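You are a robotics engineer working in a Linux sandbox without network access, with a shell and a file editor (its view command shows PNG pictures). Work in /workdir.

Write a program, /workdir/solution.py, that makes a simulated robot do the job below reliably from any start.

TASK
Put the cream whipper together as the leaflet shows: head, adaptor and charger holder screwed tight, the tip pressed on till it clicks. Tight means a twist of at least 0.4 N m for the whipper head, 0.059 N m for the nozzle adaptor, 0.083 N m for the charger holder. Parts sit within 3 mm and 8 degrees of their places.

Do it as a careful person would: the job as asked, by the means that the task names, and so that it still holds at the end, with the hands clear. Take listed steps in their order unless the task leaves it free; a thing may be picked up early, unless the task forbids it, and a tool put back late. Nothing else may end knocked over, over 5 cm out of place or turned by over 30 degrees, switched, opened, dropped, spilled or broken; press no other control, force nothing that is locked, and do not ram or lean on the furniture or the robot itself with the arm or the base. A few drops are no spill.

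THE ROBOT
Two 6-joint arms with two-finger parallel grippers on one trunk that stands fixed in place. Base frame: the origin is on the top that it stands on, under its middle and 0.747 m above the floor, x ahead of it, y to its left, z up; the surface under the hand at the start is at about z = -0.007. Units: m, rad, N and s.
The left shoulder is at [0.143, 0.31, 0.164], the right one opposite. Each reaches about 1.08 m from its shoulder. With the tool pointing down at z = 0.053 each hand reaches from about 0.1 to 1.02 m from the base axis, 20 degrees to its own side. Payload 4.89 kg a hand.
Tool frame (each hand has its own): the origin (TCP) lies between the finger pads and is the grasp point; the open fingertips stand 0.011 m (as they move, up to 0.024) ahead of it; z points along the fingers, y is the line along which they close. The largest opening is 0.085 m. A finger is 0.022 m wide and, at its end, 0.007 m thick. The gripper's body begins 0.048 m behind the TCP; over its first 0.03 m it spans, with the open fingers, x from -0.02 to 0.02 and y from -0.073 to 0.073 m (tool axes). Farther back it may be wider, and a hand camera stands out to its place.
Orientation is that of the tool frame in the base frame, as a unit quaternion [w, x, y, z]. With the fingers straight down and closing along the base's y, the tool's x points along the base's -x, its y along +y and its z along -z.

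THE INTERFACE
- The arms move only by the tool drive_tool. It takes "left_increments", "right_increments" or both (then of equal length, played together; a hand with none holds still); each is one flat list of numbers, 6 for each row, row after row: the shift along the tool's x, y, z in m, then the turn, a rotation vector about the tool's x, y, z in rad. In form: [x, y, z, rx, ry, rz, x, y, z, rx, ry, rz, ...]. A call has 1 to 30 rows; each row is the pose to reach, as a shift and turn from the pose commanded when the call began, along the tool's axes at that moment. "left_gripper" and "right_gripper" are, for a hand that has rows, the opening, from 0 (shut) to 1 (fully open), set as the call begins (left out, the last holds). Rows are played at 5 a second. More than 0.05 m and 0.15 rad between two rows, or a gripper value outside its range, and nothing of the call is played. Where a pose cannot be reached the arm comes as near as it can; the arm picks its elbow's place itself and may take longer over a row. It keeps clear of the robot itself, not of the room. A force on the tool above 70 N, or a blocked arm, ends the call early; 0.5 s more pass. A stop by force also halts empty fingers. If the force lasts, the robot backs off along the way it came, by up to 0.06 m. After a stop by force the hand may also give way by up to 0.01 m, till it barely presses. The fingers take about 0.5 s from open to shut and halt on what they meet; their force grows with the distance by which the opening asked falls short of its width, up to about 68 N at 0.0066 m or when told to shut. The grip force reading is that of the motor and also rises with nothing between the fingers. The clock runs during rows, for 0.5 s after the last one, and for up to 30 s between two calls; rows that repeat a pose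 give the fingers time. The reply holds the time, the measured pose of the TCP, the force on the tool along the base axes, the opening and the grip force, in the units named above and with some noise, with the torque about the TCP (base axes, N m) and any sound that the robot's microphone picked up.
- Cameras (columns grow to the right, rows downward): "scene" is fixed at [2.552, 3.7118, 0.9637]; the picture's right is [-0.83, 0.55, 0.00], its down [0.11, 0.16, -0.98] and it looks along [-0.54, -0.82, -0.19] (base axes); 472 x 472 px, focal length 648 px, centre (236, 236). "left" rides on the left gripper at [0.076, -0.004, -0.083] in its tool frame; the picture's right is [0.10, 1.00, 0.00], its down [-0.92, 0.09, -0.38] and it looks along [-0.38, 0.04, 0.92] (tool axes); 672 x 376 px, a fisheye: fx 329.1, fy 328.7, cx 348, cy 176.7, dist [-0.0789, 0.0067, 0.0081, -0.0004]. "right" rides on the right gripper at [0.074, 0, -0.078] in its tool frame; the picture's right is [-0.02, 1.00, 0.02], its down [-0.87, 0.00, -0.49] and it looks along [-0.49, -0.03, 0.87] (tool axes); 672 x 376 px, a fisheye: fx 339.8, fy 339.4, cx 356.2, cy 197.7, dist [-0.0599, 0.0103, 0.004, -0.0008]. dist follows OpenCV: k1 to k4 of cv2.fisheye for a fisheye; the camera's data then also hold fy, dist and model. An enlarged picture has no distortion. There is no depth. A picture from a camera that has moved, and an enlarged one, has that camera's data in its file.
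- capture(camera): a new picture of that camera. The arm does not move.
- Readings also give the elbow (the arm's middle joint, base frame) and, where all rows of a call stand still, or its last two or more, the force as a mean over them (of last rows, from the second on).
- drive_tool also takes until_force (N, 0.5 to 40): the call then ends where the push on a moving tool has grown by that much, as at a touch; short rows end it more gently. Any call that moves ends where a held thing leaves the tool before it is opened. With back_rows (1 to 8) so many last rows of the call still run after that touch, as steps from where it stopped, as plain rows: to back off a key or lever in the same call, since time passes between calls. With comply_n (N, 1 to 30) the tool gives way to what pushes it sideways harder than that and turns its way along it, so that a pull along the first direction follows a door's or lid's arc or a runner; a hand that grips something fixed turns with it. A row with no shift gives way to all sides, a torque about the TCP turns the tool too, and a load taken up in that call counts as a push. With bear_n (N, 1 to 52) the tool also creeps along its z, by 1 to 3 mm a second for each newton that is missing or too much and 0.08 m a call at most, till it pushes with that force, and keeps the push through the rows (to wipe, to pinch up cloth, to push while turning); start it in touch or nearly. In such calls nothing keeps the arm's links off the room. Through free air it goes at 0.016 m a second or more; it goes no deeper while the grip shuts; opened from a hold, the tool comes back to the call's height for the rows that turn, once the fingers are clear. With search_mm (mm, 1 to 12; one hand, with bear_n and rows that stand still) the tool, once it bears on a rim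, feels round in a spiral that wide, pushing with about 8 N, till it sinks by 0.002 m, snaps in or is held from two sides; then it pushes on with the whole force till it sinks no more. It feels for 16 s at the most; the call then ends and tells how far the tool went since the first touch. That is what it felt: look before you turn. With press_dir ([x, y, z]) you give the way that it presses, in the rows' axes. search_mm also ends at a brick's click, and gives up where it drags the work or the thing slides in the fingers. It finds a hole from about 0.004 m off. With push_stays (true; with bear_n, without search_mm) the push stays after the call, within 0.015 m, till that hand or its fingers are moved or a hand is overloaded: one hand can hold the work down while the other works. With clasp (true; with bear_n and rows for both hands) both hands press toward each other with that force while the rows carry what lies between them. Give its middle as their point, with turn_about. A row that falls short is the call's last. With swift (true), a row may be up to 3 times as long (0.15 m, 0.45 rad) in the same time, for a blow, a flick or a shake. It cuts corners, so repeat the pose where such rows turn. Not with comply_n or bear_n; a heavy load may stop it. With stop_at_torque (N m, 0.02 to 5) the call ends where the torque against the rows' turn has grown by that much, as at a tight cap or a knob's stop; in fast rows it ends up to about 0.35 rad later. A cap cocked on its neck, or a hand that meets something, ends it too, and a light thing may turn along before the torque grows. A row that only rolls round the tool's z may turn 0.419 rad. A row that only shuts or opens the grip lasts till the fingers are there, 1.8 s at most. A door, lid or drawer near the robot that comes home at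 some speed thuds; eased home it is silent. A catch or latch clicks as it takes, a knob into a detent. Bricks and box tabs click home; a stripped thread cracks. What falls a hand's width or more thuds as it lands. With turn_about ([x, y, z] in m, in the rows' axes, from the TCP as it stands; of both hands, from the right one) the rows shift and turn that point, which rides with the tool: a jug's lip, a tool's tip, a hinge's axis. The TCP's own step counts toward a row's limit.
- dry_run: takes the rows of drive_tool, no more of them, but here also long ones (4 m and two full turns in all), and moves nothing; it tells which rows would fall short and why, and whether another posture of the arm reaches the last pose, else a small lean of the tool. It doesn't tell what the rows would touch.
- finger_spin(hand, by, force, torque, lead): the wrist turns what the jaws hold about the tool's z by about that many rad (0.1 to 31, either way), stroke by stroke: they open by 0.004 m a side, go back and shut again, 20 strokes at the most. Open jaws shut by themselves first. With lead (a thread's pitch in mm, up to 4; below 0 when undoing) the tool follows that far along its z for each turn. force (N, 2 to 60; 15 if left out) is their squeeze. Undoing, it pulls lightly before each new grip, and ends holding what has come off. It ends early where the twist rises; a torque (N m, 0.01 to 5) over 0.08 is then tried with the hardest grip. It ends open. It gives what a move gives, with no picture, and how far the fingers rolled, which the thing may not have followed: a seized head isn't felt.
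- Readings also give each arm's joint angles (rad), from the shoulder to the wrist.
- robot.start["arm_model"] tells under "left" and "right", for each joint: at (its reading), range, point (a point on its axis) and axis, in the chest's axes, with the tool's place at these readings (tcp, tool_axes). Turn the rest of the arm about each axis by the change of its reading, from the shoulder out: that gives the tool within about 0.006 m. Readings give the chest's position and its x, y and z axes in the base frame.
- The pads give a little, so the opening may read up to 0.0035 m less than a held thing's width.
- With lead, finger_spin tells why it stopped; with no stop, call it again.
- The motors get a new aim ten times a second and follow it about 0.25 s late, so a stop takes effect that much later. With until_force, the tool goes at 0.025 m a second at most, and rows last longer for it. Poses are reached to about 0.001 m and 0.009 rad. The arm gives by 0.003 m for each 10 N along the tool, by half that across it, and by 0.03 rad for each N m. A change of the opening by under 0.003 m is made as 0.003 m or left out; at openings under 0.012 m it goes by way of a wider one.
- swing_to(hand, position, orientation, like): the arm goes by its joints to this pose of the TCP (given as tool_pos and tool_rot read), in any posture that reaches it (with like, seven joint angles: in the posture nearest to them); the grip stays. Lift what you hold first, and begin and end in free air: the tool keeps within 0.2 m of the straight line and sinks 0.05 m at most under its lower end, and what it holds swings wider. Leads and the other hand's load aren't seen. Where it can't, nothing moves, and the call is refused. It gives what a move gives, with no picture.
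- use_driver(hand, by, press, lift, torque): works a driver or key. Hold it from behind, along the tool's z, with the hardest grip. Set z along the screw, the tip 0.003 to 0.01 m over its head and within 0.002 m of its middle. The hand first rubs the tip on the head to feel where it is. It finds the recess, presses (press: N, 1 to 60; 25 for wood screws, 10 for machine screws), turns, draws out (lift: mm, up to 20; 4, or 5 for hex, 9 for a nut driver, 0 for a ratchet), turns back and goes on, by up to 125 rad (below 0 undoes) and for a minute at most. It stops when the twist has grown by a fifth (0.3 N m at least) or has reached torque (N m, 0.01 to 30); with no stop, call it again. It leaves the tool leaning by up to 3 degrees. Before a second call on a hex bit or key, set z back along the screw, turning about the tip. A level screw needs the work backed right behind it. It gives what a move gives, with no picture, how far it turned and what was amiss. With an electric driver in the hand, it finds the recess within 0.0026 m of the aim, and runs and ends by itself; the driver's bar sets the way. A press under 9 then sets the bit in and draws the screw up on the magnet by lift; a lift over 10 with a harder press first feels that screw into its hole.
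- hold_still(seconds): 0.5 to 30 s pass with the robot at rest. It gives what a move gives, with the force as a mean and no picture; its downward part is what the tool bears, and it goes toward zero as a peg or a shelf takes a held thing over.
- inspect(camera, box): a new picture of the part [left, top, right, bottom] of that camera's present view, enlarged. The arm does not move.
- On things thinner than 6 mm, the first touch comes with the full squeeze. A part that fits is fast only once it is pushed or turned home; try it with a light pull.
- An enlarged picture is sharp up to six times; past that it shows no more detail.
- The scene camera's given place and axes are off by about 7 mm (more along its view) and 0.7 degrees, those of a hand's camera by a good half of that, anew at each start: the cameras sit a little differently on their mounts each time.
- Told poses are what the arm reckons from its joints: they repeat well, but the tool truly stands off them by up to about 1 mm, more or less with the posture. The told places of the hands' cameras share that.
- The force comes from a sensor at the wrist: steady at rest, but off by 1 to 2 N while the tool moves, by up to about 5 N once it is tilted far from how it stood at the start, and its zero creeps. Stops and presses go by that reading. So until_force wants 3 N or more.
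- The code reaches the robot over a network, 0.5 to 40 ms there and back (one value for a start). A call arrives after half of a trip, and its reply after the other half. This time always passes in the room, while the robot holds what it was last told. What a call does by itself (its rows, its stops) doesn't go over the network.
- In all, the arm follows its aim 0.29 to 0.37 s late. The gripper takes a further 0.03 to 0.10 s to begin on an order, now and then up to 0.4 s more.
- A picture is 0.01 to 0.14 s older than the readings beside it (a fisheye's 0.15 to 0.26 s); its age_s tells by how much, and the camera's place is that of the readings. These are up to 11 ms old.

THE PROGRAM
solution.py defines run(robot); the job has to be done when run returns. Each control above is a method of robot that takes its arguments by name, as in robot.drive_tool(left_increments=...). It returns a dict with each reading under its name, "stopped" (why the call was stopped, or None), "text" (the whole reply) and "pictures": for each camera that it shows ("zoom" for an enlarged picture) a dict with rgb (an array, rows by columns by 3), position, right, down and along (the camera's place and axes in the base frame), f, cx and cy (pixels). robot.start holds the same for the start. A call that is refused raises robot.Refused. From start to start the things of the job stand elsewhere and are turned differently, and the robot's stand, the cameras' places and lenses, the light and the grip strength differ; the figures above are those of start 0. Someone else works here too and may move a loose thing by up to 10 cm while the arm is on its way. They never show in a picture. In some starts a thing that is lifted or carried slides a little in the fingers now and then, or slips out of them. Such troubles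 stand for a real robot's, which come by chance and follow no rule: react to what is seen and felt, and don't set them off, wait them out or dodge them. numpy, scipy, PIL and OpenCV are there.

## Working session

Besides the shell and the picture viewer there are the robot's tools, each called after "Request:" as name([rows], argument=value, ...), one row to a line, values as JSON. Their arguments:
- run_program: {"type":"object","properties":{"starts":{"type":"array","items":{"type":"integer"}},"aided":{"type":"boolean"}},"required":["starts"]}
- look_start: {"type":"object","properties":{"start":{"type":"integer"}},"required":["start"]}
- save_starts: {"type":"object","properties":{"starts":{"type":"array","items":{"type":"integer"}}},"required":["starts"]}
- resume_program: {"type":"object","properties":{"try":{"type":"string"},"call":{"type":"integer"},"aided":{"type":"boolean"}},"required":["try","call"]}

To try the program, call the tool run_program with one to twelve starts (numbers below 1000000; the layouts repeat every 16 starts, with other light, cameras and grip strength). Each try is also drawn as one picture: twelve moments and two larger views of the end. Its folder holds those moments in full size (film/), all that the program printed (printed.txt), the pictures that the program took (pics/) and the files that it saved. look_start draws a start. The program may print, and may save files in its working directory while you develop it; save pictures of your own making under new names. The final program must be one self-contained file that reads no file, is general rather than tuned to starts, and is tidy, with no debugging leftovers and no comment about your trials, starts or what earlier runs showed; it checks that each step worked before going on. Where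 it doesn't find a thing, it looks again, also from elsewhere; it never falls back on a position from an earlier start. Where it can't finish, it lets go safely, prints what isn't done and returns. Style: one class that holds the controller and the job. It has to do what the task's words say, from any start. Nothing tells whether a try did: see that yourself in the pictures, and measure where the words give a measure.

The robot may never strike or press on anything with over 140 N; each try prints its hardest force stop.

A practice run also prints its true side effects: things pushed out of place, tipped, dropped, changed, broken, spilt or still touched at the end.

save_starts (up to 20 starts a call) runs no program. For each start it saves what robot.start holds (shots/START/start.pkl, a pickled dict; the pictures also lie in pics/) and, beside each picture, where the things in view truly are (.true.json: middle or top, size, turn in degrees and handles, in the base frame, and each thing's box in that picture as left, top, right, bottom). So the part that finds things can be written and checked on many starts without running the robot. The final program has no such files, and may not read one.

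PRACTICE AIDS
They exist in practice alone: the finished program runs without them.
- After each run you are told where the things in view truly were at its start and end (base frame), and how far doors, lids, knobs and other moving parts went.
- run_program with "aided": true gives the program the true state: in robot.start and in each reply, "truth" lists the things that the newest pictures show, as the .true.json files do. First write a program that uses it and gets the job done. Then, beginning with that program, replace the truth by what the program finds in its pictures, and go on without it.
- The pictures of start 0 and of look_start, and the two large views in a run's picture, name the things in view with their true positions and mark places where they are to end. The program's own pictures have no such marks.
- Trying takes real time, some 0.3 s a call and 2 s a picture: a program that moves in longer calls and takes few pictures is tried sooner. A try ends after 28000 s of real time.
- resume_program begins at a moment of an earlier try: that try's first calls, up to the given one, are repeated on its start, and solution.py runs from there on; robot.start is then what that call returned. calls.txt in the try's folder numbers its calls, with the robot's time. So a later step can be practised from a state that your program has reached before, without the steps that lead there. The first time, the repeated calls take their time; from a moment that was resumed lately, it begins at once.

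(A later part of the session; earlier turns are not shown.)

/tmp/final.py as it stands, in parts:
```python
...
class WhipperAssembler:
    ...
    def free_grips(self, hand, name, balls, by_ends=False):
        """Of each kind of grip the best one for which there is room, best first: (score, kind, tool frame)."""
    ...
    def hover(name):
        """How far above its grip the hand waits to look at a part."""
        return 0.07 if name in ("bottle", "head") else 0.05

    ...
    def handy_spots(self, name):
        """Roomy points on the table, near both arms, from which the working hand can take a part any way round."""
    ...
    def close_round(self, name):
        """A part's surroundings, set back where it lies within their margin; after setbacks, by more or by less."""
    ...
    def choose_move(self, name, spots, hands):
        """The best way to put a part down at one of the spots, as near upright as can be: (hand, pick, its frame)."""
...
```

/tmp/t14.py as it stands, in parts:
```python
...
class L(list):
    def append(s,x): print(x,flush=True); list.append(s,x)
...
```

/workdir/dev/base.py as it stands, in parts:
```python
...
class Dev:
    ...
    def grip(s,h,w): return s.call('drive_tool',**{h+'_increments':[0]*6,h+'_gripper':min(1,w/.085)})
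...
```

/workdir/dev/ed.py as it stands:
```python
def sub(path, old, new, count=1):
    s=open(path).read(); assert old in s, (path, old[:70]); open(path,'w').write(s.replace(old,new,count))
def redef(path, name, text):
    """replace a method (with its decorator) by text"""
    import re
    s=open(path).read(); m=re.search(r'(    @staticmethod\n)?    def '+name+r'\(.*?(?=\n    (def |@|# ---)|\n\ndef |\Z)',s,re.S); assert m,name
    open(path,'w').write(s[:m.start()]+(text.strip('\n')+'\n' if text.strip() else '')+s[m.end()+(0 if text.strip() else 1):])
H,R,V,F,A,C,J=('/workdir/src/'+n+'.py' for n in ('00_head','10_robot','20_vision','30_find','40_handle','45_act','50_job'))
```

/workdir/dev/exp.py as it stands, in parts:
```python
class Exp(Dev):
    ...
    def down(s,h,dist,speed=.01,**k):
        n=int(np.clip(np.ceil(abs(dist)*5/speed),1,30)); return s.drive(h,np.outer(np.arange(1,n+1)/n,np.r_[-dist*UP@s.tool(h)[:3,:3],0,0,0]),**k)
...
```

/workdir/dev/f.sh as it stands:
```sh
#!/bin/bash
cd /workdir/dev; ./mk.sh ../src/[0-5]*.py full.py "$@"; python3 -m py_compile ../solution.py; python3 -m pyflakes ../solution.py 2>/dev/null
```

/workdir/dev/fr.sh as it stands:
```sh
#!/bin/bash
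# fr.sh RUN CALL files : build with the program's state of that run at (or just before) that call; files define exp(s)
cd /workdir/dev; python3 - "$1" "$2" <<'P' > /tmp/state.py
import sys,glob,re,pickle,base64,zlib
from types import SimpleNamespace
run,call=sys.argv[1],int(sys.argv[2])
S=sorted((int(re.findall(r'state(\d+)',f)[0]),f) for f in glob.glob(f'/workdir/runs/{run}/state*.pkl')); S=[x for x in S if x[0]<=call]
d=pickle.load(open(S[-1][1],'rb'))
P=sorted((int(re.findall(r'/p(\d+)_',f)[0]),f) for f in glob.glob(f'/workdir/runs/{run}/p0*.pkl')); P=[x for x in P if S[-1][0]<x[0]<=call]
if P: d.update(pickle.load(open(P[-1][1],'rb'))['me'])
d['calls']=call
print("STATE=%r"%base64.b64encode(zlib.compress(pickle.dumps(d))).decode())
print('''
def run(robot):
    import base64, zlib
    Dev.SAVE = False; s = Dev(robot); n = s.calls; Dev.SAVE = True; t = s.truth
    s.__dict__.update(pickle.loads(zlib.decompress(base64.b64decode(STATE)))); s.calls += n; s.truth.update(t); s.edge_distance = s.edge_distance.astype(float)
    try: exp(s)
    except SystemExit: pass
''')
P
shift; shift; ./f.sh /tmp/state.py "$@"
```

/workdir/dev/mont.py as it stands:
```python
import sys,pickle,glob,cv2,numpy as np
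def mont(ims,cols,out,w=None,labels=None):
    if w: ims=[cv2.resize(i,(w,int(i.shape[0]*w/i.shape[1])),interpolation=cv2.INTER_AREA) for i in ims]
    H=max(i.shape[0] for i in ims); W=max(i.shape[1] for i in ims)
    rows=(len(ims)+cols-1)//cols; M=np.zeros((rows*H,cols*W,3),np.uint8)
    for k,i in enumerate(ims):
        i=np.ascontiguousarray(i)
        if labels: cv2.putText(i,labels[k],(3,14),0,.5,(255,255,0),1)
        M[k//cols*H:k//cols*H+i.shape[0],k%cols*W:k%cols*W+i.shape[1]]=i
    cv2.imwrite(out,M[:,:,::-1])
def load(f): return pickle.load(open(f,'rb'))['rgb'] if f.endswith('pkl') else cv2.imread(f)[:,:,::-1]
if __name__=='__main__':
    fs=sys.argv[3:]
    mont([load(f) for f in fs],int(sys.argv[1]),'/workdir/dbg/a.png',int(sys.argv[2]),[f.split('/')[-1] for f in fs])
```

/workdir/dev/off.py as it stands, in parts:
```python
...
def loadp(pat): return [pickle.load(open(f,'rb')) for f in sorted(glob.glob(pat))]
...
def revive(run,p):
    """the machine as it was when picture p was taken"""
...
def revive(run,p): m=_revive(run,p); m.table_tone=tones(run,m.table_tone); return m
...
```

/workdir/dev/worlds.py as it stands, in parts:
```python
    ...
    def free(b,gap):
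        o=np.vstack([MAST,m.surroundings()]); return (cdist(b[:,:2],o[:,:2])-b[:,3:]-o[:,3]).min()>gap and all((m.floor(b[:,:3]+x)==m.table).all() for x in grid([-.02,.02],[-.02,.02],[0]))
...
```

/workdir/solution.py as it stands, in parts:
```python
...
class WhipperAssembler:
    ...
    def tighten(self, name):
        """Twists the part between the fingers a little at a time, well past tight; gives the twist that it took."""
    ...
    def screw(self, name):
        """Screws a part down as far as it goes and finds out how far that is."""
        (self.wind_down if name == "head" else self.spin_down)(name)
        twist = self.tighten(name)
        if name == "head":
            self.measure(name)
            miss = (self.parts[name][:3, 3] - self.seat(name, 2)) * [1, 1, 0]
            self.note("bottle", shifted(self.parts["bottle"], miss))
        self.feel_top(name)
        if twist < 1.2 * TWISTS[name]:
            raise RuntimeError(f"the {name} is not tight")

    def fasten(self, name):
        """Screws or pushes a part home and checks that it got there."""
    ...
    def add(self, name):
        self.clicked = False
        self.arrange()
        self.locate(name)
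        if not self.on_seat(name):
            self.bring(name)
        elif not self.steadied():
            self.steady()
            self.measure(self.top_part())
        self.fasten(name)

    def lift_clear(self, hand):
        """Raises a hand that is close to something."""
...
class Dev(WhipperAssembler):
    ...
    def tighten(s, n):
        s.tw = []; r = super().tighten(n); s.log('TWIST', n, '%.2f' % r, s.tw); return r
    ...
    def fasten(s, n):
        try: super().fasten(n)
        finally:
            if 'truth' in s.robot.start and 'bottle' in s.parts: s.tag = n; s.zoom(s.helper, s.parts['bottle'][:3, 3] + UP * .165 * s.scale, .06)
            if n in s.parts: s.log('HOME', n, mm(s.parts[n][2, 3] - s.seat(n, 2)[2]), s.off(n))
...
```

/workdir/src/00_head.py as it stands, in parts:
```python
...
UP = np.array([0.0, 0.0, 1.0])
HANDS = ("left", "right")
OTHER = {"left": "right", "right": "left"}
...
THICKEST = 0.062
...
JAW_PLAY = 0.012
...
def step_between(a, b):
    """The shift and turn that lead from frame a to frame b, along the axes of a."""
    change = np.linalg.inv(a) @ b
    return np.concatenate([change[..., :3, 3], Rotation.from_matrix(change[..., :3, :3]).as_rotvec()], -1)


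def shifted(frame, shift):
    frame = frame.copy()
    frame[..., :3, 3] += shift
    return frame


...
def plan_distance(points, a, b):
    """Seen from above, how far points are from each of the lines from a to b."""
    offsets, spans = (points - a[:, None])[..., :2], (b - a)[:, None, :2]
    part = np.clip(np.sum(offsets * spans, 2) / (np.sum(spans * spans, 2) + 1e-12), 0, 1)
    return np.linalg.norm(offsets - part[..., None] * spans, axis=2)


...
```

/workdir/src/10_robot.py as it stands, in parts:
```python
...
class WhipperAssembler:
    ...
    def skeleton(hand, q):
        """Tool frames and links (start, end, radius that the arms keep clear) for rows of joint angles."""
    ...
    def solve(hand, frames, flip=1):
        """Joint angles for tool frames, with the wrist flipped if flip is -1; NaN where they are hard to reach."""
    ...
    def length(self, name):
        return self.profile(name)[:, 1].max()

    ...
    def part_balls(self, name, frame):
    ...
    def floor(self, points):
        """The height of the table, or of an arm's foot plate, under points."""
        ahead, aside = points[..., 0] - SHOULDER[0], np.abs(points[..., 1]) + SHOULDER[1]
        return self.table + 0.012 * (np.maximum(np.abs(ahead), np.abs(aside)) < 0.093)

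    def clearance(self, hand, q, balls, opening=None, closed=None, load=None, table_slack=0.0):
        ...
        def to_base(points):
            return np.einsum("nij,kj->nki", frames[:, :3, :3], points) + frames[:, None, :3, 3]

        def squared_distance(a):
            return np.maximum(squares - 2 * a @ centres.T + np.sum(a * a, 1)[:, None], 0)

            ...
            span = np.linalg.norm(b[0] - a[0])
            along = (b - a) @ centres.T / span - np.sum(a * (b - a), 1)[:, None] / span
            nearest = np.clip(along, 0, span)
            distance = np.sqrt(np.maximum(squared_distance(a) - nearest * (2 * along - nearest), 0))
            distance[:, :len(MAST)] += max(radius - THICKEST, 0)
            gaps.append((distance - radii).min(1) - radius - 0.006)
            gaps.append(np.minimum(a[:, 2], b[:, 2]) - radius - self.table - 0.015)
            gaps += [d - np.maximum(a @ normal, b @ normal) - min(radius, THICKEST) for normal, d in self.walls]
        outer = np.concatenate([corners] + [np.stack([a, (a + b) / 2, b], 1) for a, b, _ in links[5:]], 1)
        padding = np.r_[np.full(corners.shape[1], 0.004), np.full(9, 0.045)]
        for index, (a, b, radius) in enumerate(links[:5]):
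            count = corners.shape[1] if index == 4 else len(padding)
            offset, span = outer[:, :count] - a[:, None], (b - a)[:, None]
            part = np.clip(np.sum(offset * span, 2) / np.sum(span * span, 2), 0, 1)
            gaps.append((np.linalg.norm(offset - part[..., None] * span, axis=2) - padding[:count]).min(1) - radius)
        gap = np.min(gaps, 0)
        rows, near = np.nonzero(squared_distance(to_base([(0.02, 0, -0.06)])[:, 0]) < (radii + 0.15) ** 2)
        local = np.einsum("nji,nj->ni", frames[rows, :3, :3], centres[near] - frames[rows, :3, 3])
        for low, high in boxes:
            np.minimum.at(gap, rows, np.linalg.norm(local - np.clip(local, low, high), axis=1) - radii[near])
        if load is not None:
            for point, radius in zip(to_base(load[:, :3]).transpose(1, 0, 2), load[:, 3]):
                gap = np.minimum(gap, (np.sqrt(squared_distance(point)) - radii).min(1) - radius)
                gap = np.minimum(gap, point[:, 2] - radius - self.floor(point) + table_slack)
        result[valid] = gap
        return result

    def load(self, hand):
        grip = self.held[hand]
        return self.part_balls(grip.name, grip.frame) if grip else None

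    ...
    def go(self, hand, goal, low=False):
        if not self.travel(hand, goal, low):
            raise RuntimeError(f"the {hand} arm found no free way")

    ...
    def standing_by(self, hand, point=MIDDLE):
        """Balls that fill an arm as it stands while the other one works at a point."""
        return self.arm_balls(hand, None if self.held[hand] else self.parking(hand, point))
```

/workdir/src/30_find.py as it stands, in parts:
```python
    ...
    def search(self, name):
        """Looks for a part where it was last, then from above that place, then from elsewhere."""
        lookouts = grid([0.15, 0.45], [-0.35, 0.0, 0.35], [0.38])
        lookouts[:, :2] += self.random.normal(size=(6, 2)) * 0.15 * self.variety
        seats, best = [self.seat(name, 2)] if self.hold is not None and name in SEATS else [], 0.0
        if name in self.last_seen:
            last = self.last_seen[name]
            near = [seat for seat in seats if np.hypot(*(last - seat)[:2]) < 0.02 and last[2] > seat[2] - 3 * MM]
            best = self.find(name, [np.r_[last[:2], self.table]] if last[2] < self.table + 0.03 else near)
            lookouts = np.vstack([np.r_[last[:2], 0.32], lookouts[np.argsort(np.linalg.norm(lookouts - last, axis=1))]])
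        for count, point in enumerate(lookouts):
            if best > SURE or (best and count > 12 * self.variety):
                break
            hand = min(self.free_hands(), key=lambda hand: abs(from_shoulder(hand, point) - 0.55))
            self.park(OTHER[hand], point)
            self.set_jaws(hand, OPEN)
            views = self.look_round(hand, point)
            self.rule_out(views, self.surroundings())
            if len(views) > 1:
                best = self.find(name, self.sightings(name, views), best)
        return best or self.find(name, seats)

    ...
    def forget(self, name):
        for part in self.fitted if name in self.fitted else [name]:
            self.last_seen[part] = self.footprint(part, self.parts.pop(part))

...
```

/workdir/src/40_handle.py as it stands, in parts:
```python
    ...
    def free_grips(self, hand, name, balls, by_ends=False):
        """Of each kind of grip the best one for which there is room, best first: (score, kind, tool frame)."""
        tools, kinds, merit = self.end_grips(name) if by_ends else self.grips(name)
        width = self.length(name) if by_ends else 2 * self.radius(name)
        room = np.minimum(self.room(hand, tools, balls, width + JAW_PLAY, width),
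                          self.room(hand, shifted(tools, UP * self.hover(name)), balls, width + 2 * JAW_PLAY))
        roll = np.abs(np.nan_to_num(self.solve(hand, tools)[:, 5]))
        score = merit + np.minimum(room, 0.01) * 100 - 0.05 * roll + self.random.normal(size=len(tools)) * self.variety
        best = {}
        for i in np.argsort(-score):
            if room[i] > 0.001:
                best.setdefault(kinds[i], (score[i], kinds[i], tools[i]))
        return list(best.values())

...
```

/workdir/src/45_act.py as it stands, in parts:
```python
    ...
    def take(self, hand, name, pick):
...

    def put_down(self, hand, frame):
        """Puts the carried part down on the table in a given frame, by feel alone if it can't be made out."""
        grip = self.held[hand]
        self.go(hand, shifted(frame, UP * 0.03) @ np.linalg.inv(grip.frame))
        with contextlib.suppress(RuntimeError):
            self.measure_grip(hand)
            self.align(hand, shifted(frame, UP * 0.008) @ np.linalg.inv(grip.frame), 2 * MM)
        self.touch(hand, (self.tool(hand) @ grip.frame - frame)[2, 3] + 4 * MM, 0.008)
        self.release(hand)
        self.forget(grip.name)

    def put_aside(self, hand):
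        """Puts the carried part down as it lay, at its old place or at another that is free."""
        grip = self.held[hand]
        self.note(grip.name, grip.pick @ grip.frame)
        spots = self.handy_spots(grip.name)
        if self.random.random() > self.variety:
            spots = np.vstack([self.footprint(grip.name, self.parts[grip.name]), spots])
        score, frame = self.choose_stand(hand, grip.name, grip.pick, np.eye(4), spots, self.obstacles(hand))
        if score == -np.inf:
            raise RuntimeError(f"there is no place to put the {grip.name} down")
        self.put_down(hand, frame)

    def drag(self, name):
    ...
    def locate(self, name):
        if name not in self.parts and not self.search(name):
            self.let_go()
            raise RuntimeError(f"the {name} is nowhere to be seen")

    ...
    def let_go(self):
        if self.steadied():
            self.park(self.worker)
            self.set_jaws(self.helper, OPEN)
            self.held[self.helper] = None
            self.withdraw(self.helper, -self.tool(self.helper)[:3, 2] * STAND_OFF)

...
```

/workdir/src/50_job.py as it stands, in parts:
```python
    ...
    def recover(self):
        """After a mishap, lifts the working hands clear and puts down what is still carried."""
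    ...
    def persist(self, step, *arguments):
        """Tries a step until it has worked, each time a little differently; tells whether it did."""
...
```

```bash
cd /workdir/dev; cat > e110.py <<'E'
exec(open('ed.py').read())
sub(C,'''    def put_down(self, hand, frame):
''','''    def put_down(self, hand, frame, height=0.03):
''')
sub(C,"self.go(hand, shifted(frame, UP * 0.03) @ np.linalg.inv(grip.frame))","self.go(hand, shifted(frame, UP * height) @ np.linalg.inv(grip.frame))")
sub(C,'''        """Puts the carried part down as it lay, at its old place or at another that is free."""
''','''        """Puts the carried part back, or at another free place; from well above, since it may have swung down."""
''')
sub(C,"""            raise RuntimeError(f"there is no place to put the {grip.name} down")
        self.put_down(hand, frame)
""","""            raise RuntimeError(f"there is no place to put the {grip.name} down")
        self.put_down(hand, frame, 0.025 + 0.8 * self.length(grip.name))
""")
sub(F,"if last[2] < self.table + 0.03 else near)","if last[2] < self.table + 0.09 else near)")
sub(A,"""        room = np.minimum(self.room(hand, tools, balls, width + JAW_PLAY, width),
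                          self.room(hand, shifted(tools, UP * self.hover(name)), balls, width + 2 * JAW_PLAY))
        roll = np.abs(np.nan_to_num(self.solve(hand, tools)[:, 5]))
""","""        room = np.minimum(self.room(hand, tools, balls, width + JAW_PLAY, width),
                          self.room(hand, shifted(tools, UP * self.hover(name)), balls, width + 2 * JAW_PLAY))
        q, own = np.nan_to_num(self.solve(hand, tools)), self.part_balls(name, self.parts[name])
        from_overhang = plan_distance(own[:, :3], *self.skeleton(hand, q)[1][1][:2]) - own[:, 3] - THICKEST
        room, roll = np.minimum(room, from_overhang.min(1)), np.abs(q[:, 5])
""")
sub(R,"""        outer = np.concatenate([corners] + [np.stack([a, (a + b) / 2, b], 1) for a, b, _ in links[5:]], 1)
        padding = np.r_[np.full(corners.shape[1], 0.004), np.full(9, 0.045)]
        for index, (a, b, radius) in enumerate(links[:5]):
            count = corners.shape[1] if index == 4 else len(padding)
""","""        load = np.zeros((0, 4)) if load is None else load
        carried, wrist = to_base(load[:, :3]), [np.stack([a, (a + b) / 2, b], 1) for a, b, _ in links[5:]]
        outer = np.concatenate([carried, corners, *wrist], 1)
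        padding = np.r_[np.zeros(len(load)), np.full(corners.shape[1], 0.004), np.full(9, 0.045)]
        for index, (a, b, radius) in enumerate(links[:5]):
            count = len(padding) - 9 * (index == 4)
""")
sub(R,"""        if load is not None:
            for point, radius in zip(to_base(load[:, :3]).transpose(1, 0, 2), load[:, 3]):
                gap = np.minimum(gap, (np.sqrt(squared_distance(point)) - radii).min(1) - radius)
                gap = np.minimum(gap, point[:, 2] - radius - self.floor(point) + table_slack)
""","""        for point, radius in zip(carried.transpose(1, 0, 2), load[:, 3]):
            gap = np.minimum(gap, (np.sqrt(squared_distance(point)) - radii).min(1) - radius)
            gap = np.minimum(gap, point[:, 2] - radius - self.floor(point) + table_slack)
""")
E
cp -r ../src /tmp/src_107; python3 e110.py; cat > t230.py <<'E'
exec(open('off.py').read())
p=loadp('/workdir/runs/107_start230/p0467*')[0]; m=revive('107_start230',p)
print(m.parts['bottle'])
for v in (0,0.24,0.24,0.3):
    m.variety=v
    r=m.choose_move('bottle',m.site[None],HANDS); print(r and (r[0],r[1][:3,2],r[1][:3,3],r[2][:3,2]))
    for h in HANDS: print(h,len(m.free_grips(h,'bottle',np.vstack([m.close_round('bottle'),m.standing_by(OTHER[h],m.parts['bottle'][:3,3])]))))
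# own-arm room for loads in all past carries
out=[]
for f in sorted(glob.glob('/workdir/runs/08[89]*/p*measure_grip*.pkl')+glob.glob('/workdir/runs/09[38]*/p*measure_grip*.pkl')+glob.glob('/workdir/runs/10[267]*/p*measure_grip*.pkl')):
    p=pickle.load(open(f,'rb')); h=p['hand']; m.scale=p['me']['scale']; g=p['me']['held'][h]
    q=np.delete(p['state'][h+'_joint angles'],2); F,L=m.skeleton(h,q); B=m.part_balls(g.name,F[0]@g.frame); P=B[:,:3]
    d=[]
    for a,b,r in L[:5]:
        s=(b-a)[0]; t=np.clip((P-a)@s/(s@s),0,1); d.append((np.linalg.norm(P-a-t[:,None]*s,axis=1)).min()-r)
    out.append((min(d),int(np.argmin(d)),(plan_distance(P,*L[1][:2])-B[:,3]-THICKEST).min(),f[14:]))
for o in sorted(out)[:8]: print('%.3f %d %.3f %s'%o)
for o in sorted(out,key=lambda o:o[2])[:8]: print('%.3f %d %.3f %s'%o)
E
python3 t230.py
```

```text
[[-0.     -0.8628  0.5055  0.1962]
 [ 0.     -0.5055 -0.8628 -0.3896]
 [ 1.      0.      0.      0.0246]
 [ 0.      0.      0.      1.    ]]
('left', array([-0.0849, -0.3497, -0.933 ]), array([ 0.2368, -0.4539,  0.0343]), array([ 0.9397, -0.342 ,  0.    ]))
left 2
right 0
('left', array([-0.0849, -0.3497, -0.933 ]), array([ 0.2368, -0.4539,  0.0343]), array([ 0.9397, -0.342 ,  0.    ]))
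left 2
right 0
('left', array([-0.0849, -0.3497, -0.933 ]), array([ 0.2368, -0.4539,  0.0343]), array([ 0.9397, -0.342 ,  0.    ]))
left 2
right 0
('left', array([-0.0849, -0.3497, -0.933 ]), array([ 0.2368, -0.4539,  0.0343]), array([ 0.5  , -0.866,  0.   ]))
left 2
right 0
-0.033 1 -0.054 107_start230/p0474_measure_grip_bottle.pkl
0.009 0 0.034 107_start230/p0257_measure_grip_bottle.pkl
0.011 0 0.022 093_start188/p0424_measure_grip_charger.pkl
0.017 0 0.034 106_start236/p0569_measure_grip_charger.pkl
0.019 0 0.036 089_start204/p0461_measure_grip_charger.pkl
0.022 0 0.039 107_start230/p0126_measure_grip_bottle.pkl
0.023 0 0.040 098_start230/p0126_measure_grip_bottle.pkl
0.023 0 0.040 106_start246/p0124_measure_grip_bottle.pkl
-0.033 1 -0.054 107_start230/p0474_measure_grip_bottle.pkl
0.025 1 0.012 089_start202/p0240_measure_grip_head.pkl
0.032 1 0.020 088_start186/p0198_measure_grip_head.pkl
0.033 1 0.021 089_start202/p0203_measure_grip_head.pkl
0.033 1 0.021 093_start234/p0200_measure_grip_head.pkl
0.034 1 0.021 102_start234/p0497_measure_grip_head.pkl
0.011 0 0.022 093_start188/p0424_measure_grip_charger.pkl
0.017 0 0.034 106_start236/p0569_measure_grip_charger.pkl
```

```bash
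cd /workdir/dev; grep -h "=====" ../runs/106_start23[789]/log.txt ../runs/106_start24[0234]/log.txt | grep "head"; cat > r108.py <<'E'
def exp(s):
    s.LIMIT = 700
    before = s.parts['head'].copy()
    s.let_go(); s.forget('bottle'); s.locate('bottle')
    print(step_between(before, s.parts['head']))
    hand, pick, frame = s.choose_move('holder', s.handy_spots('holder'), HANDS)
    s.take(hand, 'holder', pick); s.recover()
    print(s.persist(s.add, 'piston'))
E
```

```text
#483 ===== add head True sim 866s real 1803s
#308 ===== add head True sim 592s real 1253s
#256 ===== add head True sim 450s real 955s
#278 ===== add head True sim 527s real 1087s
#304 ===== add head True sim 572s real 1199s
#315 ===== add head True sim 575s real 1239s
#458 ===== add head True sim 860s real 1759s
```

```bash
cd /workdir/dev; ./fr.sh 106_start239 256 r108.py
```

```text
(no output)
```

Request:
resume_program(try="106_start239", call=256)

```text
start 239: the program ran to its end; ended at 591 s after 80 calls; force stops 0; side effects: whipper bottle is still touched; picture: runs/108_start239/film.png
truly, at the start (base frame, m): whipper bottle middle [0.252, -0.029, 0.055], turned 156.0 degrees; head gasket middle [0.366, 0.275, -0.003], turned -7.0 degrees; valve piston middle [0.381, -0.22, 0.003], turned -132.0 degrees; whipper head middle [0.346, 0.087, 0.012], turned -116.0 degrees; nozzle adaptor middle [0.401, 0.097, 0.002], turned -77.0 degrees; charger holder middle [0.469, 0.204, 0.005], turned -172.0 degrees; piping tip middle [0.357, 0.001, 0.0], turned -20.0 degrees; leaflet middle [0.645, 0.063, 0.119], turned -104.0 degrees
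truly, at the end (base frame, m): whipper bottle middle [0.249, -0.029, 0.055], turned 146.0 degrees; valve piston middle [0.261, -0.04, 0.147], turned -98.0 degrees; gas charger middle [0.146, -0.111, 0.023], turned -2.0 degrees; whipper head middle [0.241, -0.038, 0.126], turned 137.0 degrees; nozzle adaptor middle [0.401, 0.097, 0.002], turned -77.0 degrees; charger holder middle [0.488, -0.245, 0.005], turned 38.0 degrees; piping tip middle [0.357, 0.001, 0.0], turned -20.0 degrees; grey drying board middle [0.305, -0.178, 0.0], turned -88.0 degrees; leaflet middle [0.645, 0.063, 0.119], turned -104.0 degrees
[ 0.0005  0.0002  0.      0.      0.     -0.0032]
True
```

```bash
cd /workdir; cat src/[0-5]*.py > solution.py; python3 -m py_compile solution.py; awk 'length>120' solution.py; wc -l solution.py; python3 - <<'E'
import ast,re,collections
s=open('/workdir/solution.py').read(); t=ast.parse(s)
names=[n.name for n in ast.walk(t) if isinstance(n,ast.FunctionDef)]+[x.id for n in t.body if isinstance(n,ast.Assign) for x in ast.walk(n.targets[0]) if isinstance(x,ast.Name)]
print([n for n in names if len(re.findall(r'\b'+n+r'\b',s))<2])
for f in ast.walk(t):
    if isinstance(f,ast.FunctionDef):
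        st={x.id for x in ast.walk(f) if isinstance(x,ast.Name) and isinstance(x.ctx,ast.Store)}|{a.arg for a in f.args.args}; ld={x.id for x in ast.walk(f) if isinstance(x,ast.Name) and isinstance(x.ctx,ast.Load)}
        u=st-ld-{'_','self'}
        if u: print(f.name,u)
E
cp solution.py /tmp/final_109.py; rm -rf /tmp/src_109; cp -r src /tmp/src_109; cut -c1-200 runs/108_start239/log.txt | head -20
```

```text
2181 solution.py
['run', '__init__']
#270 examine bottle (249.8 -28.5 -9.0) x26 [0.39, 0.15, 0.14, 0.14, 0.11, 0.46]  
#270 TAKE left holder lean -15 to axis 75
#276 sight left holder [0.33] (0.2 -0.0 0.0) 
#279    . L {'until_force': 6} [] (453.9 202.3 19.9) F [0.2, 0.4, -1.0] M [-0.05, -0.02, 0.01] w 0.0381
#280    . L {'left_gripper': 0.0} [] (454.1 202.2 19.0) F [0.2, 0.5, -0.9] M [-0.08, -0.01, 0.01] w 0.0257
#283 grip holder [0.29, 0.29] (0.8 0.0 -0.3) 1.4deg 
#287 grip holder [0.36, 0.36] (0.2 0.0 -0.1) 0.5deg 
#289    . L {'until_force': 4} ['stopped in row 8 (left hand): the force on the tool changed by as much as was asked'] (477.0 -234.9 18.7) F [-0.6, 0.9, -0.4] M [-0.13, -0.07, 0.01] w 0.0257
#297 sight left head [0.42] (1.1 -0.2 0.0) 
#300    . L {'left_gripper': 0.0} [] (241.1 -19.7 63.6) F [-4.0, 3.7, -6.1] M [-0.74, -0.39, 0.16] w 0.0564
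#307 measure head [0.42, 0.41, 0.41] (-1.2 -0.8 0.0) 
#307 TAKE right piston lean 0 to axis 0
#312 sight right piston [0.42] (-0.5 0.2 0.0) 
#315    . R {'until_force': 6} [] (380.4 -220.2 29.6) F [-0.5, 0.8, 0.3] M [-0.1, -0.06, 0.02] w 0.024
#316    . R {'right_gripper': 0.0} [] (380.4 -220.2 29.6) F [-0.5, 1.2, 0.1] M [-0.16, -0.05, 0.02] w 0.0121
#319 grip piston [0.41, 0.41] (-0.1 -0.0 -0.4) 0.5deg 
#322 grip piston [0.41, 0.41] (0.0 0.0 -0.1) 0.0deg 
#327    . R {'until_force': 4} ['stopped in row 8 (right hand): the force on the tool changed by as much as was asked'] (261.4 -40.2 173.7) F [-0.6, 1.1, 1.1] M [-0.11, -0.04, 0.04] w 0.0121
#327 foot piston (-0.4 0.4 -0.1)
#327 foot piston (-0.4 0.4 -0.1)
```

```bash
cd /workdir/dev; cat > e111.py <<'E'
exec(open('ed.py').read())
sub(C,"""        twist = self.tighten(name)
""","""        twist = self.tighten(name)
        print(f"The {name} takes a twist of {twist:.2f} N m.")
""")
sub(J,"""        self.fasten(name)
""","""        self.fasten(name)
        print(f"The {name} {'has clicked' if self.clicked else 'is'} home.")
""")
E
python3 e111.py; cd ..; cat src/[0-5]*.py > solution.py; python3 -m py_compile solution.py; cp solution.py /tmp/final_109.py; rm -rf /tmp/src_109; cp -r src /tmp/src_109
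```

```text
(no output)
```

Request:
run_program(starts=[247,248,249,250,251,252,253,254,255,256])

```text
start 247: the program ran to its end; ended at 1117 s after 572 calls; force stops 0; side effects: none; picture: runs/109_start247/film.png
truly, at the start (base frame, m): whipper bottle middle [0.231, -0.257, 0.063], turned -58.0 degrees; head gasket middle [0.349, -0.381, 0.004], turned -174.0 degrees; valve piston middle [0.402, -0.291, 0.01], turned -25.0 degrees; gas charger middle [0.325, -0.2, 0.031], turned 157.0 degrees; whipper head middle [0.235, -0.118, 0.019], turned -47.0 degrees; nozzle adaptor middle [0.417, -0.489, 0.009], turned -105.0 degrees; charger holder middle [0.106, -0.14, 0.012], turned 107.0 degrees; piping tip middle [0.374, -0.262, 0.007], turned -119.0 degrees; leaflet middle [0.537, 0.004, 0.132], turned -46.0 degrees; grey drying board middle [0.535, -0.372, 0.007], turned 12.0 degrees
truly, at the end (base frame, m): whipper bottle middle [0.203, 0.036, 0.063], turned -84.0 degrees; head gasket middle [0.204, 0.036, 0.126], turned -55.0 degrees; valve piston middle [0.194, 0.022, 0.157], turned -26.0 degrees; gas charger middle [0.212, 0.049, 0.175], turned -174.0 degrees; whipper head middle [0.193, 0.043, 0.136], turned 58.0 degrees; nozzle adaptor middle [0.194, 0.022, 0.163], turned 39.0 degrees; charger holder middle [0.212, 0.049, 0.181], turned 23.0 degrees; piping tip middle [0.194, 0.022, 0.193], turned -140.0 degrees
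The gasket is home.
The head takes a twist of 0.91 N m.
The head is home.
The piston is home.
The adaptor takes a twist of 0.36 N m.
The adaptor is home.
The charger is home.
The holder takes a twist of 0.37 N m.
The holder takes a twist of 0.48 N m.
The holder is home.
The tip has clicked home.
The whipper is put together.

start 248: the program ran to its end; ended at 1298 s after 689 calls; force stops 2, the hardest at 222 N; side effects: none; picture: runs/109_start248/film.png
truly, at the start (base frame, m): whipper bottle middle [0.396, 0.245, 0.061], turned 3.0 degrees; head gasket middle [0.269, 0.161, 0.001], turned 62.0 degrees; valve piston middle [0.428, 0.169, 0.008], turned 143.0 degrees; gas charger middle [0.316, 0.138, 0.028], turned 84.0 degrees; whipper head middle [0.153, 0.007, 0.017], turned -73.0 degrees; nozzle adaptor middle [0.352, 0.158, 0.006], turned 72.0 degrees; charger holder middle [0.065, 0.104, 0.009], turned 92.0 degrees; piping tip middle [0.181, 0.204, 0.004], turned -178.0 degrees; leaflet middle [0.607, 0.249, 0.122], turned -84.0 degrees; grey drying board middle [0.34, -0.039, 0.004], turned -133.0 degrees
truly, at the end (base frame, m): whipper bottle middle [0.348, -0.18, 0.061], turned -21.0 degrees; valve piston middle [0.337, -0.167, 0.156], turned 130.0 degrees; gas charger middle [0.358, -0.193, 0.174], turned 46.0 degrees; whipper head middle [0.358, -0.172, 0.134], turned -52.0 degrees; nozzle adaptor middle [0.338, -0.167, 0.162], turned 135.0 degrees; charger holder middle [0.358, -0.193, 0.18], turned 122.0 degrees; piping tip middle [0.337, -0.167, 0.193], turned 149.0 degrees
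Setback: the gasket is cocked
The gasket is home.
The head takes a twist of 1.07 N m.
The head is home.
The piston is home.
Setback: the adaptor is not between the fingers
The adaptor takes a twist of 0.25 N m.
The adaptor is home.
The charger is home.
The holder takes a twist of 0.19 N m.
The holder takes a twist of 0.23 N m.
The holder is home.
The tip has clicked home.
The whipper is put together.

start 249: the program ran to its end; ended at 1261 s after 648 calls; force stops 0; side effects: none; picture: runs/109_start249/film.png
truly, at the start (base frame, m): whipper bottle middle [0.316, -0.28, 0.059], turned -36.0 degrees; head gasket middle [0.128, -0.074, 0.002], turned -95.0 degrees; valve piston middle [0.283, -0.209, 0.008], turned 10.0 degrees; gas charger middle [0.573, -0.316, 0.028], turned 153.0 degrees; whipper head middle [0.228, -0.192, 0.017], turned -52.0 degrees; nozzle adaptor middle [0.337, -0.514, 0.007], turned -84.0 degrees; charger holder middle [0.364, -0.104, 0.01], turned 106.0 degrees; piping tip middle [0.269, -0.133, 0.005], turned 95.0 degrees; leaflet middle [0.499, -0.03, 0.131], turned -46.0 degrees; grey drying board middle [0.412, -0.471, 0.005], turned -45.0 degrees
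truly, at the end (base frame, m): whipper bottle middle [0.203, 0.039, 0.059], turned 9.0 degrees; head gasket middle [0.204, 0.039, 0.118], turned -145.0 degrees; valve piston middle [0.218, 0.043, 0.147], turned 28.0 degrees; gas charger middle [0.189, 0.035, 0.164], turned 133.0 degrees; whipper head middle [0.207, 0.028, 0.127], turned -163.0 degrees; nozzle adaptor middle [0.219, 0.043, 0.153], turned -30.0 degrees; charger holder middle [0.189, 0.034, 0.17], turned 33.0 degrees; piping tip middle [0.219, 0.043, 0.182], turned -20.0 degrees
The gasket is home.
The head takes a twist of 0.96 N m.
The head is home.
The piston is home.
Setback: the adaptor is no longer where it was
The adaptor takes a twist of 0.39 N m.
The adaptor is home.
The charger is home.
The holder takes a twist of 0.21 N m.
The holder takes a twist of 0.34 N m.
The holder is home.
The tip has clicked home.
The whipper is put together.

start 250: the program ran to its end; ended at 1321 s after 677 calls; force stops 0; side effects: none; picture: runs/109_start250/film.png
truly, at the start (base frame, m): whipper bottle middle [0.318, -0.26, 0.059], turned -171.0 degrees; head gasket middle [0.12, -0.099, 0.001], turned -61.0 degrees; valve piston middle [0.31, -0.411, 0.007], turned 106.0 degrees; gas charger middle [0.405, -0.499, 0.027], turned -178.0 degrees; whipper head middle [0.161, -0.247, 0.016], turned 75.0 degrees; nozzle adaptor middle [0.045, -0.147, 0.006], turned 97.0 degrees; charger holder middle [0.312, -0.11, 0.009], turned -76.0 degrees; piping tip middle [0.354, -0.495, 0.004], turned 161.0 degrees; leaflet middle [0.55, -0.105, 0.124], turned -62.0 degrees
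truly, at the end (base frame, m): whipper bottle middle [0.202, 0.036, 0.059], turned 128.0 degrees; head gasket middle [0.203, 0.037, 0.12], turned -112.0 degrees; gas charger middle [0.205, 0.021, 0.168], turned -43.0 degrees; whipper head middle [0.214, 0.039, 0.13], turned -79.0 degrees; nozzle adaptor middle [0.199, 0.053, 0.157], turned -38.0 degrees; charger holder middle [0.205, 0.021, 0.174], turned -49.0 degrees; piping tip middle [0.199, 0.053, 0.187], turned -6.0 degrees
The gasket is home.
The head takes a twist of 0.93 N m.
The head is home.
The piston is home.
The adaptor takes a twist of 0.20 N m.
The adaptor is home.
The charger is home.
The holder takes a twist of 0.19 N m.
The holder takes a twist of 0.66 N m.
The holder is home.
Setback: the right arm did not get through
The tip has clicked home.
The whipper is put together.

start 251: the program ran to its end; ended at 1408 s after 758 calls; force stops 0; side effects: none; picture: runs/109_start251/film.png
truly, at the start (base frame, m): whipper bottle middle [0.381, -0.519, 0.063], turned 163.0 degrees; head gasket middle [0.138, -0.193, 0.004], turned 2.0 degrees; valve piston middle [0.244, -0.372, 0.01], turned 175.0 degrees; gas charger middle [0.259, -0.31, 0.031], turned 62.0 degrees; whipper head middle [0.33, -0.274, 0.02], turned -19.0 degrees; nozzle adaptor middle [0.597, -0.329, 0.009], turned 172.0 degrees; charger holder middle [0.28, -0.144, 0.012], turned 22.0 degrees; piping tip middle [0.52, -0.273, 0.007], turned -26.0 degrees; leaflet middle [0.532, -0.011, 0.125], turned -52.0 degrees; grey drying board middle [0.512, -0.402, 0.007], turned -24.0 degrees
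truly, at the end (base frame, m): whipper bottle middle [0.204, 0.036, 0.063], turned -172.0 degrees; head gasket middle [0.205, 0.037, 0.125], turned 64.0 degrees; valve piston middle [0.2, 0.019, 0.157], turned 177.0 degrees; gas charger middle [0.209, 0.051, 0.174], turned 135.0 degrees; whipper head middle [0.193, 0.039, 0.135], turned 74.0 degrees; nozzle adaptor middle [0.2, 0.02, 0.162], turned 110.0 degrees; charger holder middle [0.209, 0.051, 0.18], turned 147.0 degrees; piping tip middle [0.2, 0.02, 0.193], turned 92.0 degrees
The gasket is home.
The head takes a twist of 0.75 N m.
The head is home.
The piston is home.
Setback: the adaptor has left the fingers
The adaptor takes a twist of 0.16 N m.
The adaptor is home.
The charger is home.
The holder takes a twist of 0.25 N m.
The holder takes a twist of 0.29 N m.
The holder is home.
Setback: the right arm did not get through
The tip has clicked home.
The whipper is put together.

start 252: the program ran to its end; ended at 1219 s after 614 calls; force stops 0; side effects: none; picture: runs/109_start252/film.png
truly, at the start (base frame, m): whipper bottle middle [0.195, -0.038, 0.054], turned 43.0 degrees; head gasket middle [0.066, -0.265, -0.004], turned -152.0 degrees; valve piston middle [0.294, -0.141, 0.003], turned -95.0 degrees; gas charger middle [0.14, -0.302, 0.0], turned -28.0 degrees; whipper head middle [0.231, -0.122, 0.012], turned 124.0 degrees; nozzle adaptor middle [0.372, -0.181, 0.001], turned -72.0 degrees; charger holder middle [0.195, -0.212, 0.004], turned -73.0 degrees; piping tip middle [0.334, -0.202, 0.0], turned 141.0 degrees; leaflet middle [0.473, 0.029, 0.117], turned -32.0 degrees; grey drying board middle [0.407, -0.31, -0.001], turned -57.0 degrees
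truly, at the end (base frame, m): whipper bottle middle [0.136, -0.104, 0.054], turned 38.0 degrees; head gasket middle [0.136, -0.104, 0.115], turned -21.0 degrees; valve piston middle [0.15, -0.096, 0.145], turned 17.0 degrees; gas charger middle [0.122, -0.112, 0.162], turned 26.0 degrees; whipper head middle [0.141, -0.115, 0.124], turned -151.0 degrees; nozzle adaptor middle [0.15, -0.096, 0.151], turned 121.0 degrees; charger holder middle [0.122, -0.112, 0.168], turned 145.0 degrees; piping tip middle [0.15, -0.096, 0.181], turned 19.0 degrees
The gasket is home.
The head takes a twist of 1.13 N m.
The head is home.
Setback: the piston is no longer where it was
The piston is home.
The adaptor takes a twist of 0.38 N m.
The adaptor is home.
The charger is home.
The holder takes a twist of 0.21 N m.
The holder is home.
The tip has clicked home.
The whipper is put together.

start 253: the program ran to its end; ended at 1271 s after 632 calls; force stops 0; side effects: none; picture: runs/109_start253/film.png
truly, at the start (base frame, m): whipper bottle middle [0.319, -0.37, 0.059], turned -122.0 degrees; head gasket middle [0.392, -0.142, 0.001], turned -123.0 degrees; valve piston middle [0.266, -0.394, 0.007], turned -127.0 degrees; gas charger middle [0.371, -0.28, 0.027], turned -166.0 degrees; whipper head middle [0.439, -0.257, 0.016], turned -125.0 degrees; nozzle adaptor middle [0.266, -0.248, 0.006], turned 28.0 degrees; charger holder middle [0.212, -0.151, 0.009], turned 152.0 degrees; piping tip middle [0.342, -0.524, 0.004], turned -175.0 degrees; leaflet middle [0.49, 0.02, 0.124], turned -34.0 degrees; grey drying board middle [0.515, -0.428, 0.004], turned -20.0 degrees
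truly, at the end (base frame, m): whipper bottle middle [0.239, -0.069, 0.059], turned -46.0 degrees; head gasket middle [0.239, -0.069, 0.121], turned -66.0 degrees; valve piston middle [0.251, -0.08, 0.152], turned -115.0 degrees; gas charger middle [0.227, -0.059, 0.169], turned -42.0 degrees; whipper head middle [0.231, -0.079, 0.131], turned 139.0 degrees; nozzle adaptor middle [0.251, -0.08, 0.157], turned 154.0 degrees; charger holder middle [0.227, -0.059, 0.175], turned 118.0 degrees; piping tip middle [0.251, -0.081, 0.188], turned -21.0 degrees
The gasket is home.
The head takes a twist of 0.86 N m.
The head is home.
The piston is home.
The adaptor takes a twist of 0.36 N m.
The adaptor is home.
The charger is home.
The holder takes a twist of 0.22 N m.
The holder takes a twist of 0.24 N m.
The holder is home.
The tip has clicked home.
The whipper is put together.

start 254: the program ran to its end; ended at 1333 s after 645 calls; force stops 0; side effects: none; picture: runs/109_start254/film.png
truly, at the start (base frame, m): whipper bottle middle [0.216, -0.394, 0.06], turned 61.0 degrees; head gasket middle [0.29, -0.233, -0.003], turned 30.0 degrees; valve piston middle [0.305, -0.288, 0.004], turned 162.0 degrees; gas charger middle [0.364, -0.353, 0.026], turned -49.0 degrees; whipper head middle [0.22, -0.007, 0.014], turned -84.0 degrees; nozzle adaptor middle [0.141, -0.208, 0.002], turned -158.0 degrees; charger holder middle [0.112, -0.109, 0.005], turned 123.0 degrees; piping tip middle [0.052, -0.285, 0.0], turned 5.0 degrees; leaflet middle [0.494, -0.139, 0.12], turned -49.0 degrees; grey drying board middle [0.419, -0.336, 0.0], turned -29.0 degrees
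truly, at the end (base frame, m): whipper bottle middle [0.263, 0.082, 0.06], turned 78.0 degrees; head gasket middle [0.263, 0.083, 0.126], turned 60.0 degrees; valve piston middle [0.254, 0.066, 0.159], turned -142.0 degrees; gas charger middle [0.271, 0.096, 0.178], turned -3.0 degrees; whipper head middle [0.251, 0.088, 0.136], turned 60.0 degrees; nozzle adaptor middle [0.254, 0.066, 0.165], turned 104.0 degrees; charger holder middle [0.271, 0.097, 0.184], turned 95.0 degrees; piping tip middle [0.254, 0.066, 0.197], turned 34.0 degrees
The gasket is home.
The head takes a twist of 1.07 N m.
The head is home.
The piston is home.
The adaptor takes a twist of 0.30 N m.
The adaptor is home.
The charger is home.
The holder takes a twist of 0.27 N m.
The holder takes a twist of 0.31 N m.
The holder is home.
The tip has clicked home.
The whipper is put together.

start 255: the program ran to its end; ended at 1153 s after 603 calls; force stops 0; side effects: none; picture: runs/109_start255/film.png
truly, at the start (base frame, m): whipper bottle middle [0.252, -0.029, 0.055], turned 156.0 degrees; head gasket middle [0.366, 0.275, -0.003], turned -7.0 degrees; valve piston middle [0.381, -0.22, 0.003], turned -132.0 degrees; gas charger middle [0.146, -0.111, 0.023], turned -2.0 degrees; whipper head middle [0.346, 0.087, 0.012], turned -116.0 degrees; nozzle adaptor middle [0.401, 0.097, 0.002], turned -77.0 degrees; charger holder middle [0.469, 0.204, 0.005], turned -172.0 degrees; piping tip middle [0.357, 0.0, 0.0], turned -20.0 degrees; leaflet middle [0.645, 0.063, 0.119], turned -104.0 degrees; grey drying board middle [0.305, -0.178, 0.0], turned -88.0 degrees
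truly, at the end (base frame, m): whipper bottle middle [0.249, -0.025, 0.055], turned 147.0 degrees; head gasket middle [0.249, -0.025, 0.116], turned 22.0 degrees; valve piston middle [0.265, -0.029, 0.147], turned -131.0 degrees; gas charger middle [0.234, -0.022, 0.164], turned -60.0 degrees; whipper head middle [0.247, -0.037, 0.126], turned 168.0 degrees; nozzle adaptor middle [0.265, -0.029, 0.153], turned -77.0 degrees; charger holder middle [0.234, -0.022, 0.17], turned -25.0 degrees; piping tip middle [0.265, -0.029, 0.183], turned -38.0 degrees
The gasket is home.
The head takes a twist of 0.81 N m.
The head is home.
The piston is home.
The adaptor takes a twist of 0.17 N m.
The adaptor is home.
The charger is home.
Setback: the holder is not between the fingers
The holder takes a twist of 0.20 N m.
The holder takes a twist of 0.21 N m.
The holder is home.
The tip has clicked home.
The whipper is put together.

start 256: the program ran to its end; ended at 1193 s after 632 calls; force stops 0; side effects: none; picture: runs/109_start256/film.png
truly, at the start (base frame, m): whipper bottle middle [0.237, 0.254, 0.055], turned 110.0 degrees; head gasket middle [0.381, 0.367, -0.002], turned 44.0 degrees; gas charger middle [0.301, 0.168, 0.024], turned -29.0 degrees; whipper head middle [0.528, 0.337, 0.013], turned 60.0 degrees; nozzle adaptor middle [0.35, 0.117, 0.003], turned -27.0 degrees; charger holder middle [0.402, 0.275, 0.006], turned -10.0 degrees; leaflet middle [0.508, -0.038, 0.13], turned -145.0 degrees
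truly, at the end (base frame, m): whipper bottle middle [0.204, -0.034, 0.055], turned 51.0 degrees; head gasket middle [0.204, -0.034, 0.115], turned -85.0 degrees; valve piston middle [0.218, -0.042, 0.144], turned -22.0 degrees; gas charger middle [0.191, -0.027, 0.161], turned -39.0 degrees; whipper head middle [0.198, -0.045, 0.124], turned 152.0 degrees; nozzle adaptor middle [0.218, -0.042, 0.15], turned 13.0 degrees; charger holder middle [0.19, -0.027, 0.167], turned 103.0 degrees; piping tip middle [0.219, -0.042, 0.18], turned 10.0 degrees
Setback: the gasket is not on its seat
The gasket is home.
The head takes a twist of 0.92 N m.
The head is home.
The piston is home.
The adaptor takes a twist of 0.48 N m.
The adaptor is home.
The charger is home.
The holder takes a twist of 0.19 N m.
The holder takes a twist of 0.27 N m.
The holder is home.
The tip has clicked home.
The whipper is put together.
```

```bash
cd /workdir/runs/109_start248; ls; head -5 calls.txt; grep -v "drive_tool$\|hold_still$\|inspect$\|capture$" calls.txt | head -30; ls pics | wc -l; ls pics | head -20; grep -n "inspect\|capture\|finger" calls.txt | awk '{printf "%s@%s:%s ", $1, $2, substr($4,1,1)}' | sed 's/[0-9]*:\([0-9]*@\)/\1/g'
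```

```text
calls.txt
film
film.png
pics
printed.txt
solution.py
1 0.9 s drive_tool
2 1.8 s drive_tool
3 4.1 s drive_tool
4 7.2 s drive_tool
5 8.1 s drive_tool
470 902.3 s finger_spin
554 1054.5 s finger_spin
630 1207.9 s finger_spin
198
000_left.json
000_left.png
000_right.json
000_right.png
000_scene.json
000_scene.png
007_zoom.json
007_zoom.png
008_zoom.json
008_zoom.png
012_left.json
012_left.png
016_left.json
016_left.png
019_left.json
019_left.png
023_left.json
023_left.png
027_left.json
027_left.png
6@8.1:i 7@8.1:i 10@14.3:c 13@18.5:c 16@22.6:c 19@26.8:c 22@30.9:c 23@31.0:i 25@31.9:i 26@31.9:i 29@38.1:c 32@42.3:c 35@46.4:c 38@50.5:c 41@54.7:c 42@54.7:i 51@75.6:i 55@83.7:i 58@88.3:i 62@96.4:i 65@100.2:i 69@108.3:i 72@112.4:i 76@120.5:i 79@125.1:i 83@133.2:i 86@139.1:i 90@147.4:i 93@152.1:i 97@160.2:i 100@165.3:i 104@173.4:i 109@213.1:i 116@222.7:i 119@227.3:i 127@236.8:i 131@244.9:i 139@263.5:i 146@273.7:i 150@281.8:i 155@291.8:i 162@300.5:i 165@304.8:i 189@335.1:i 193@343.2:i 212@369.3:i 216@378.0:i 219@380.1:i 223@388.3:i 227@393.8:i 234@403.2:i 238@409.8:i 313@578.8:i 317@587.2:i 325@598.0:i 329@607.4:i 334@616.0:i 341@623.6:i 344@627.7:i 362@657.1:i 369@664.8:i 372@668.7:i 379@677.2:i 383@685.3:i 386@691.3:i 390@700.5:i 394@706.5:i 404@718.3:i 408@725.4:i 413@734.8:c 416@739.0:c 419@743.1:c 422@747.3:c 425@751.4:c 428@754.3:i 432@761.4:i 435@767.1:i 439@775.4:i 445@789.9:i 452@797.8:i 456@805.1:i 470@902.3:f 484@917.9:i 488@926.0:i 493@937.2:i 500@944.9:i 503@948.9:i 517@967.2:i 521@975.3:i 526@984.2:i 533@992.1:i 537@999.7:i 554@1054.5:f 630@1207.9:f 649@1229.8:i 653@1237.9:i 657@1244.7:i 664@1252.6:i 667@1258.0:i 
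```

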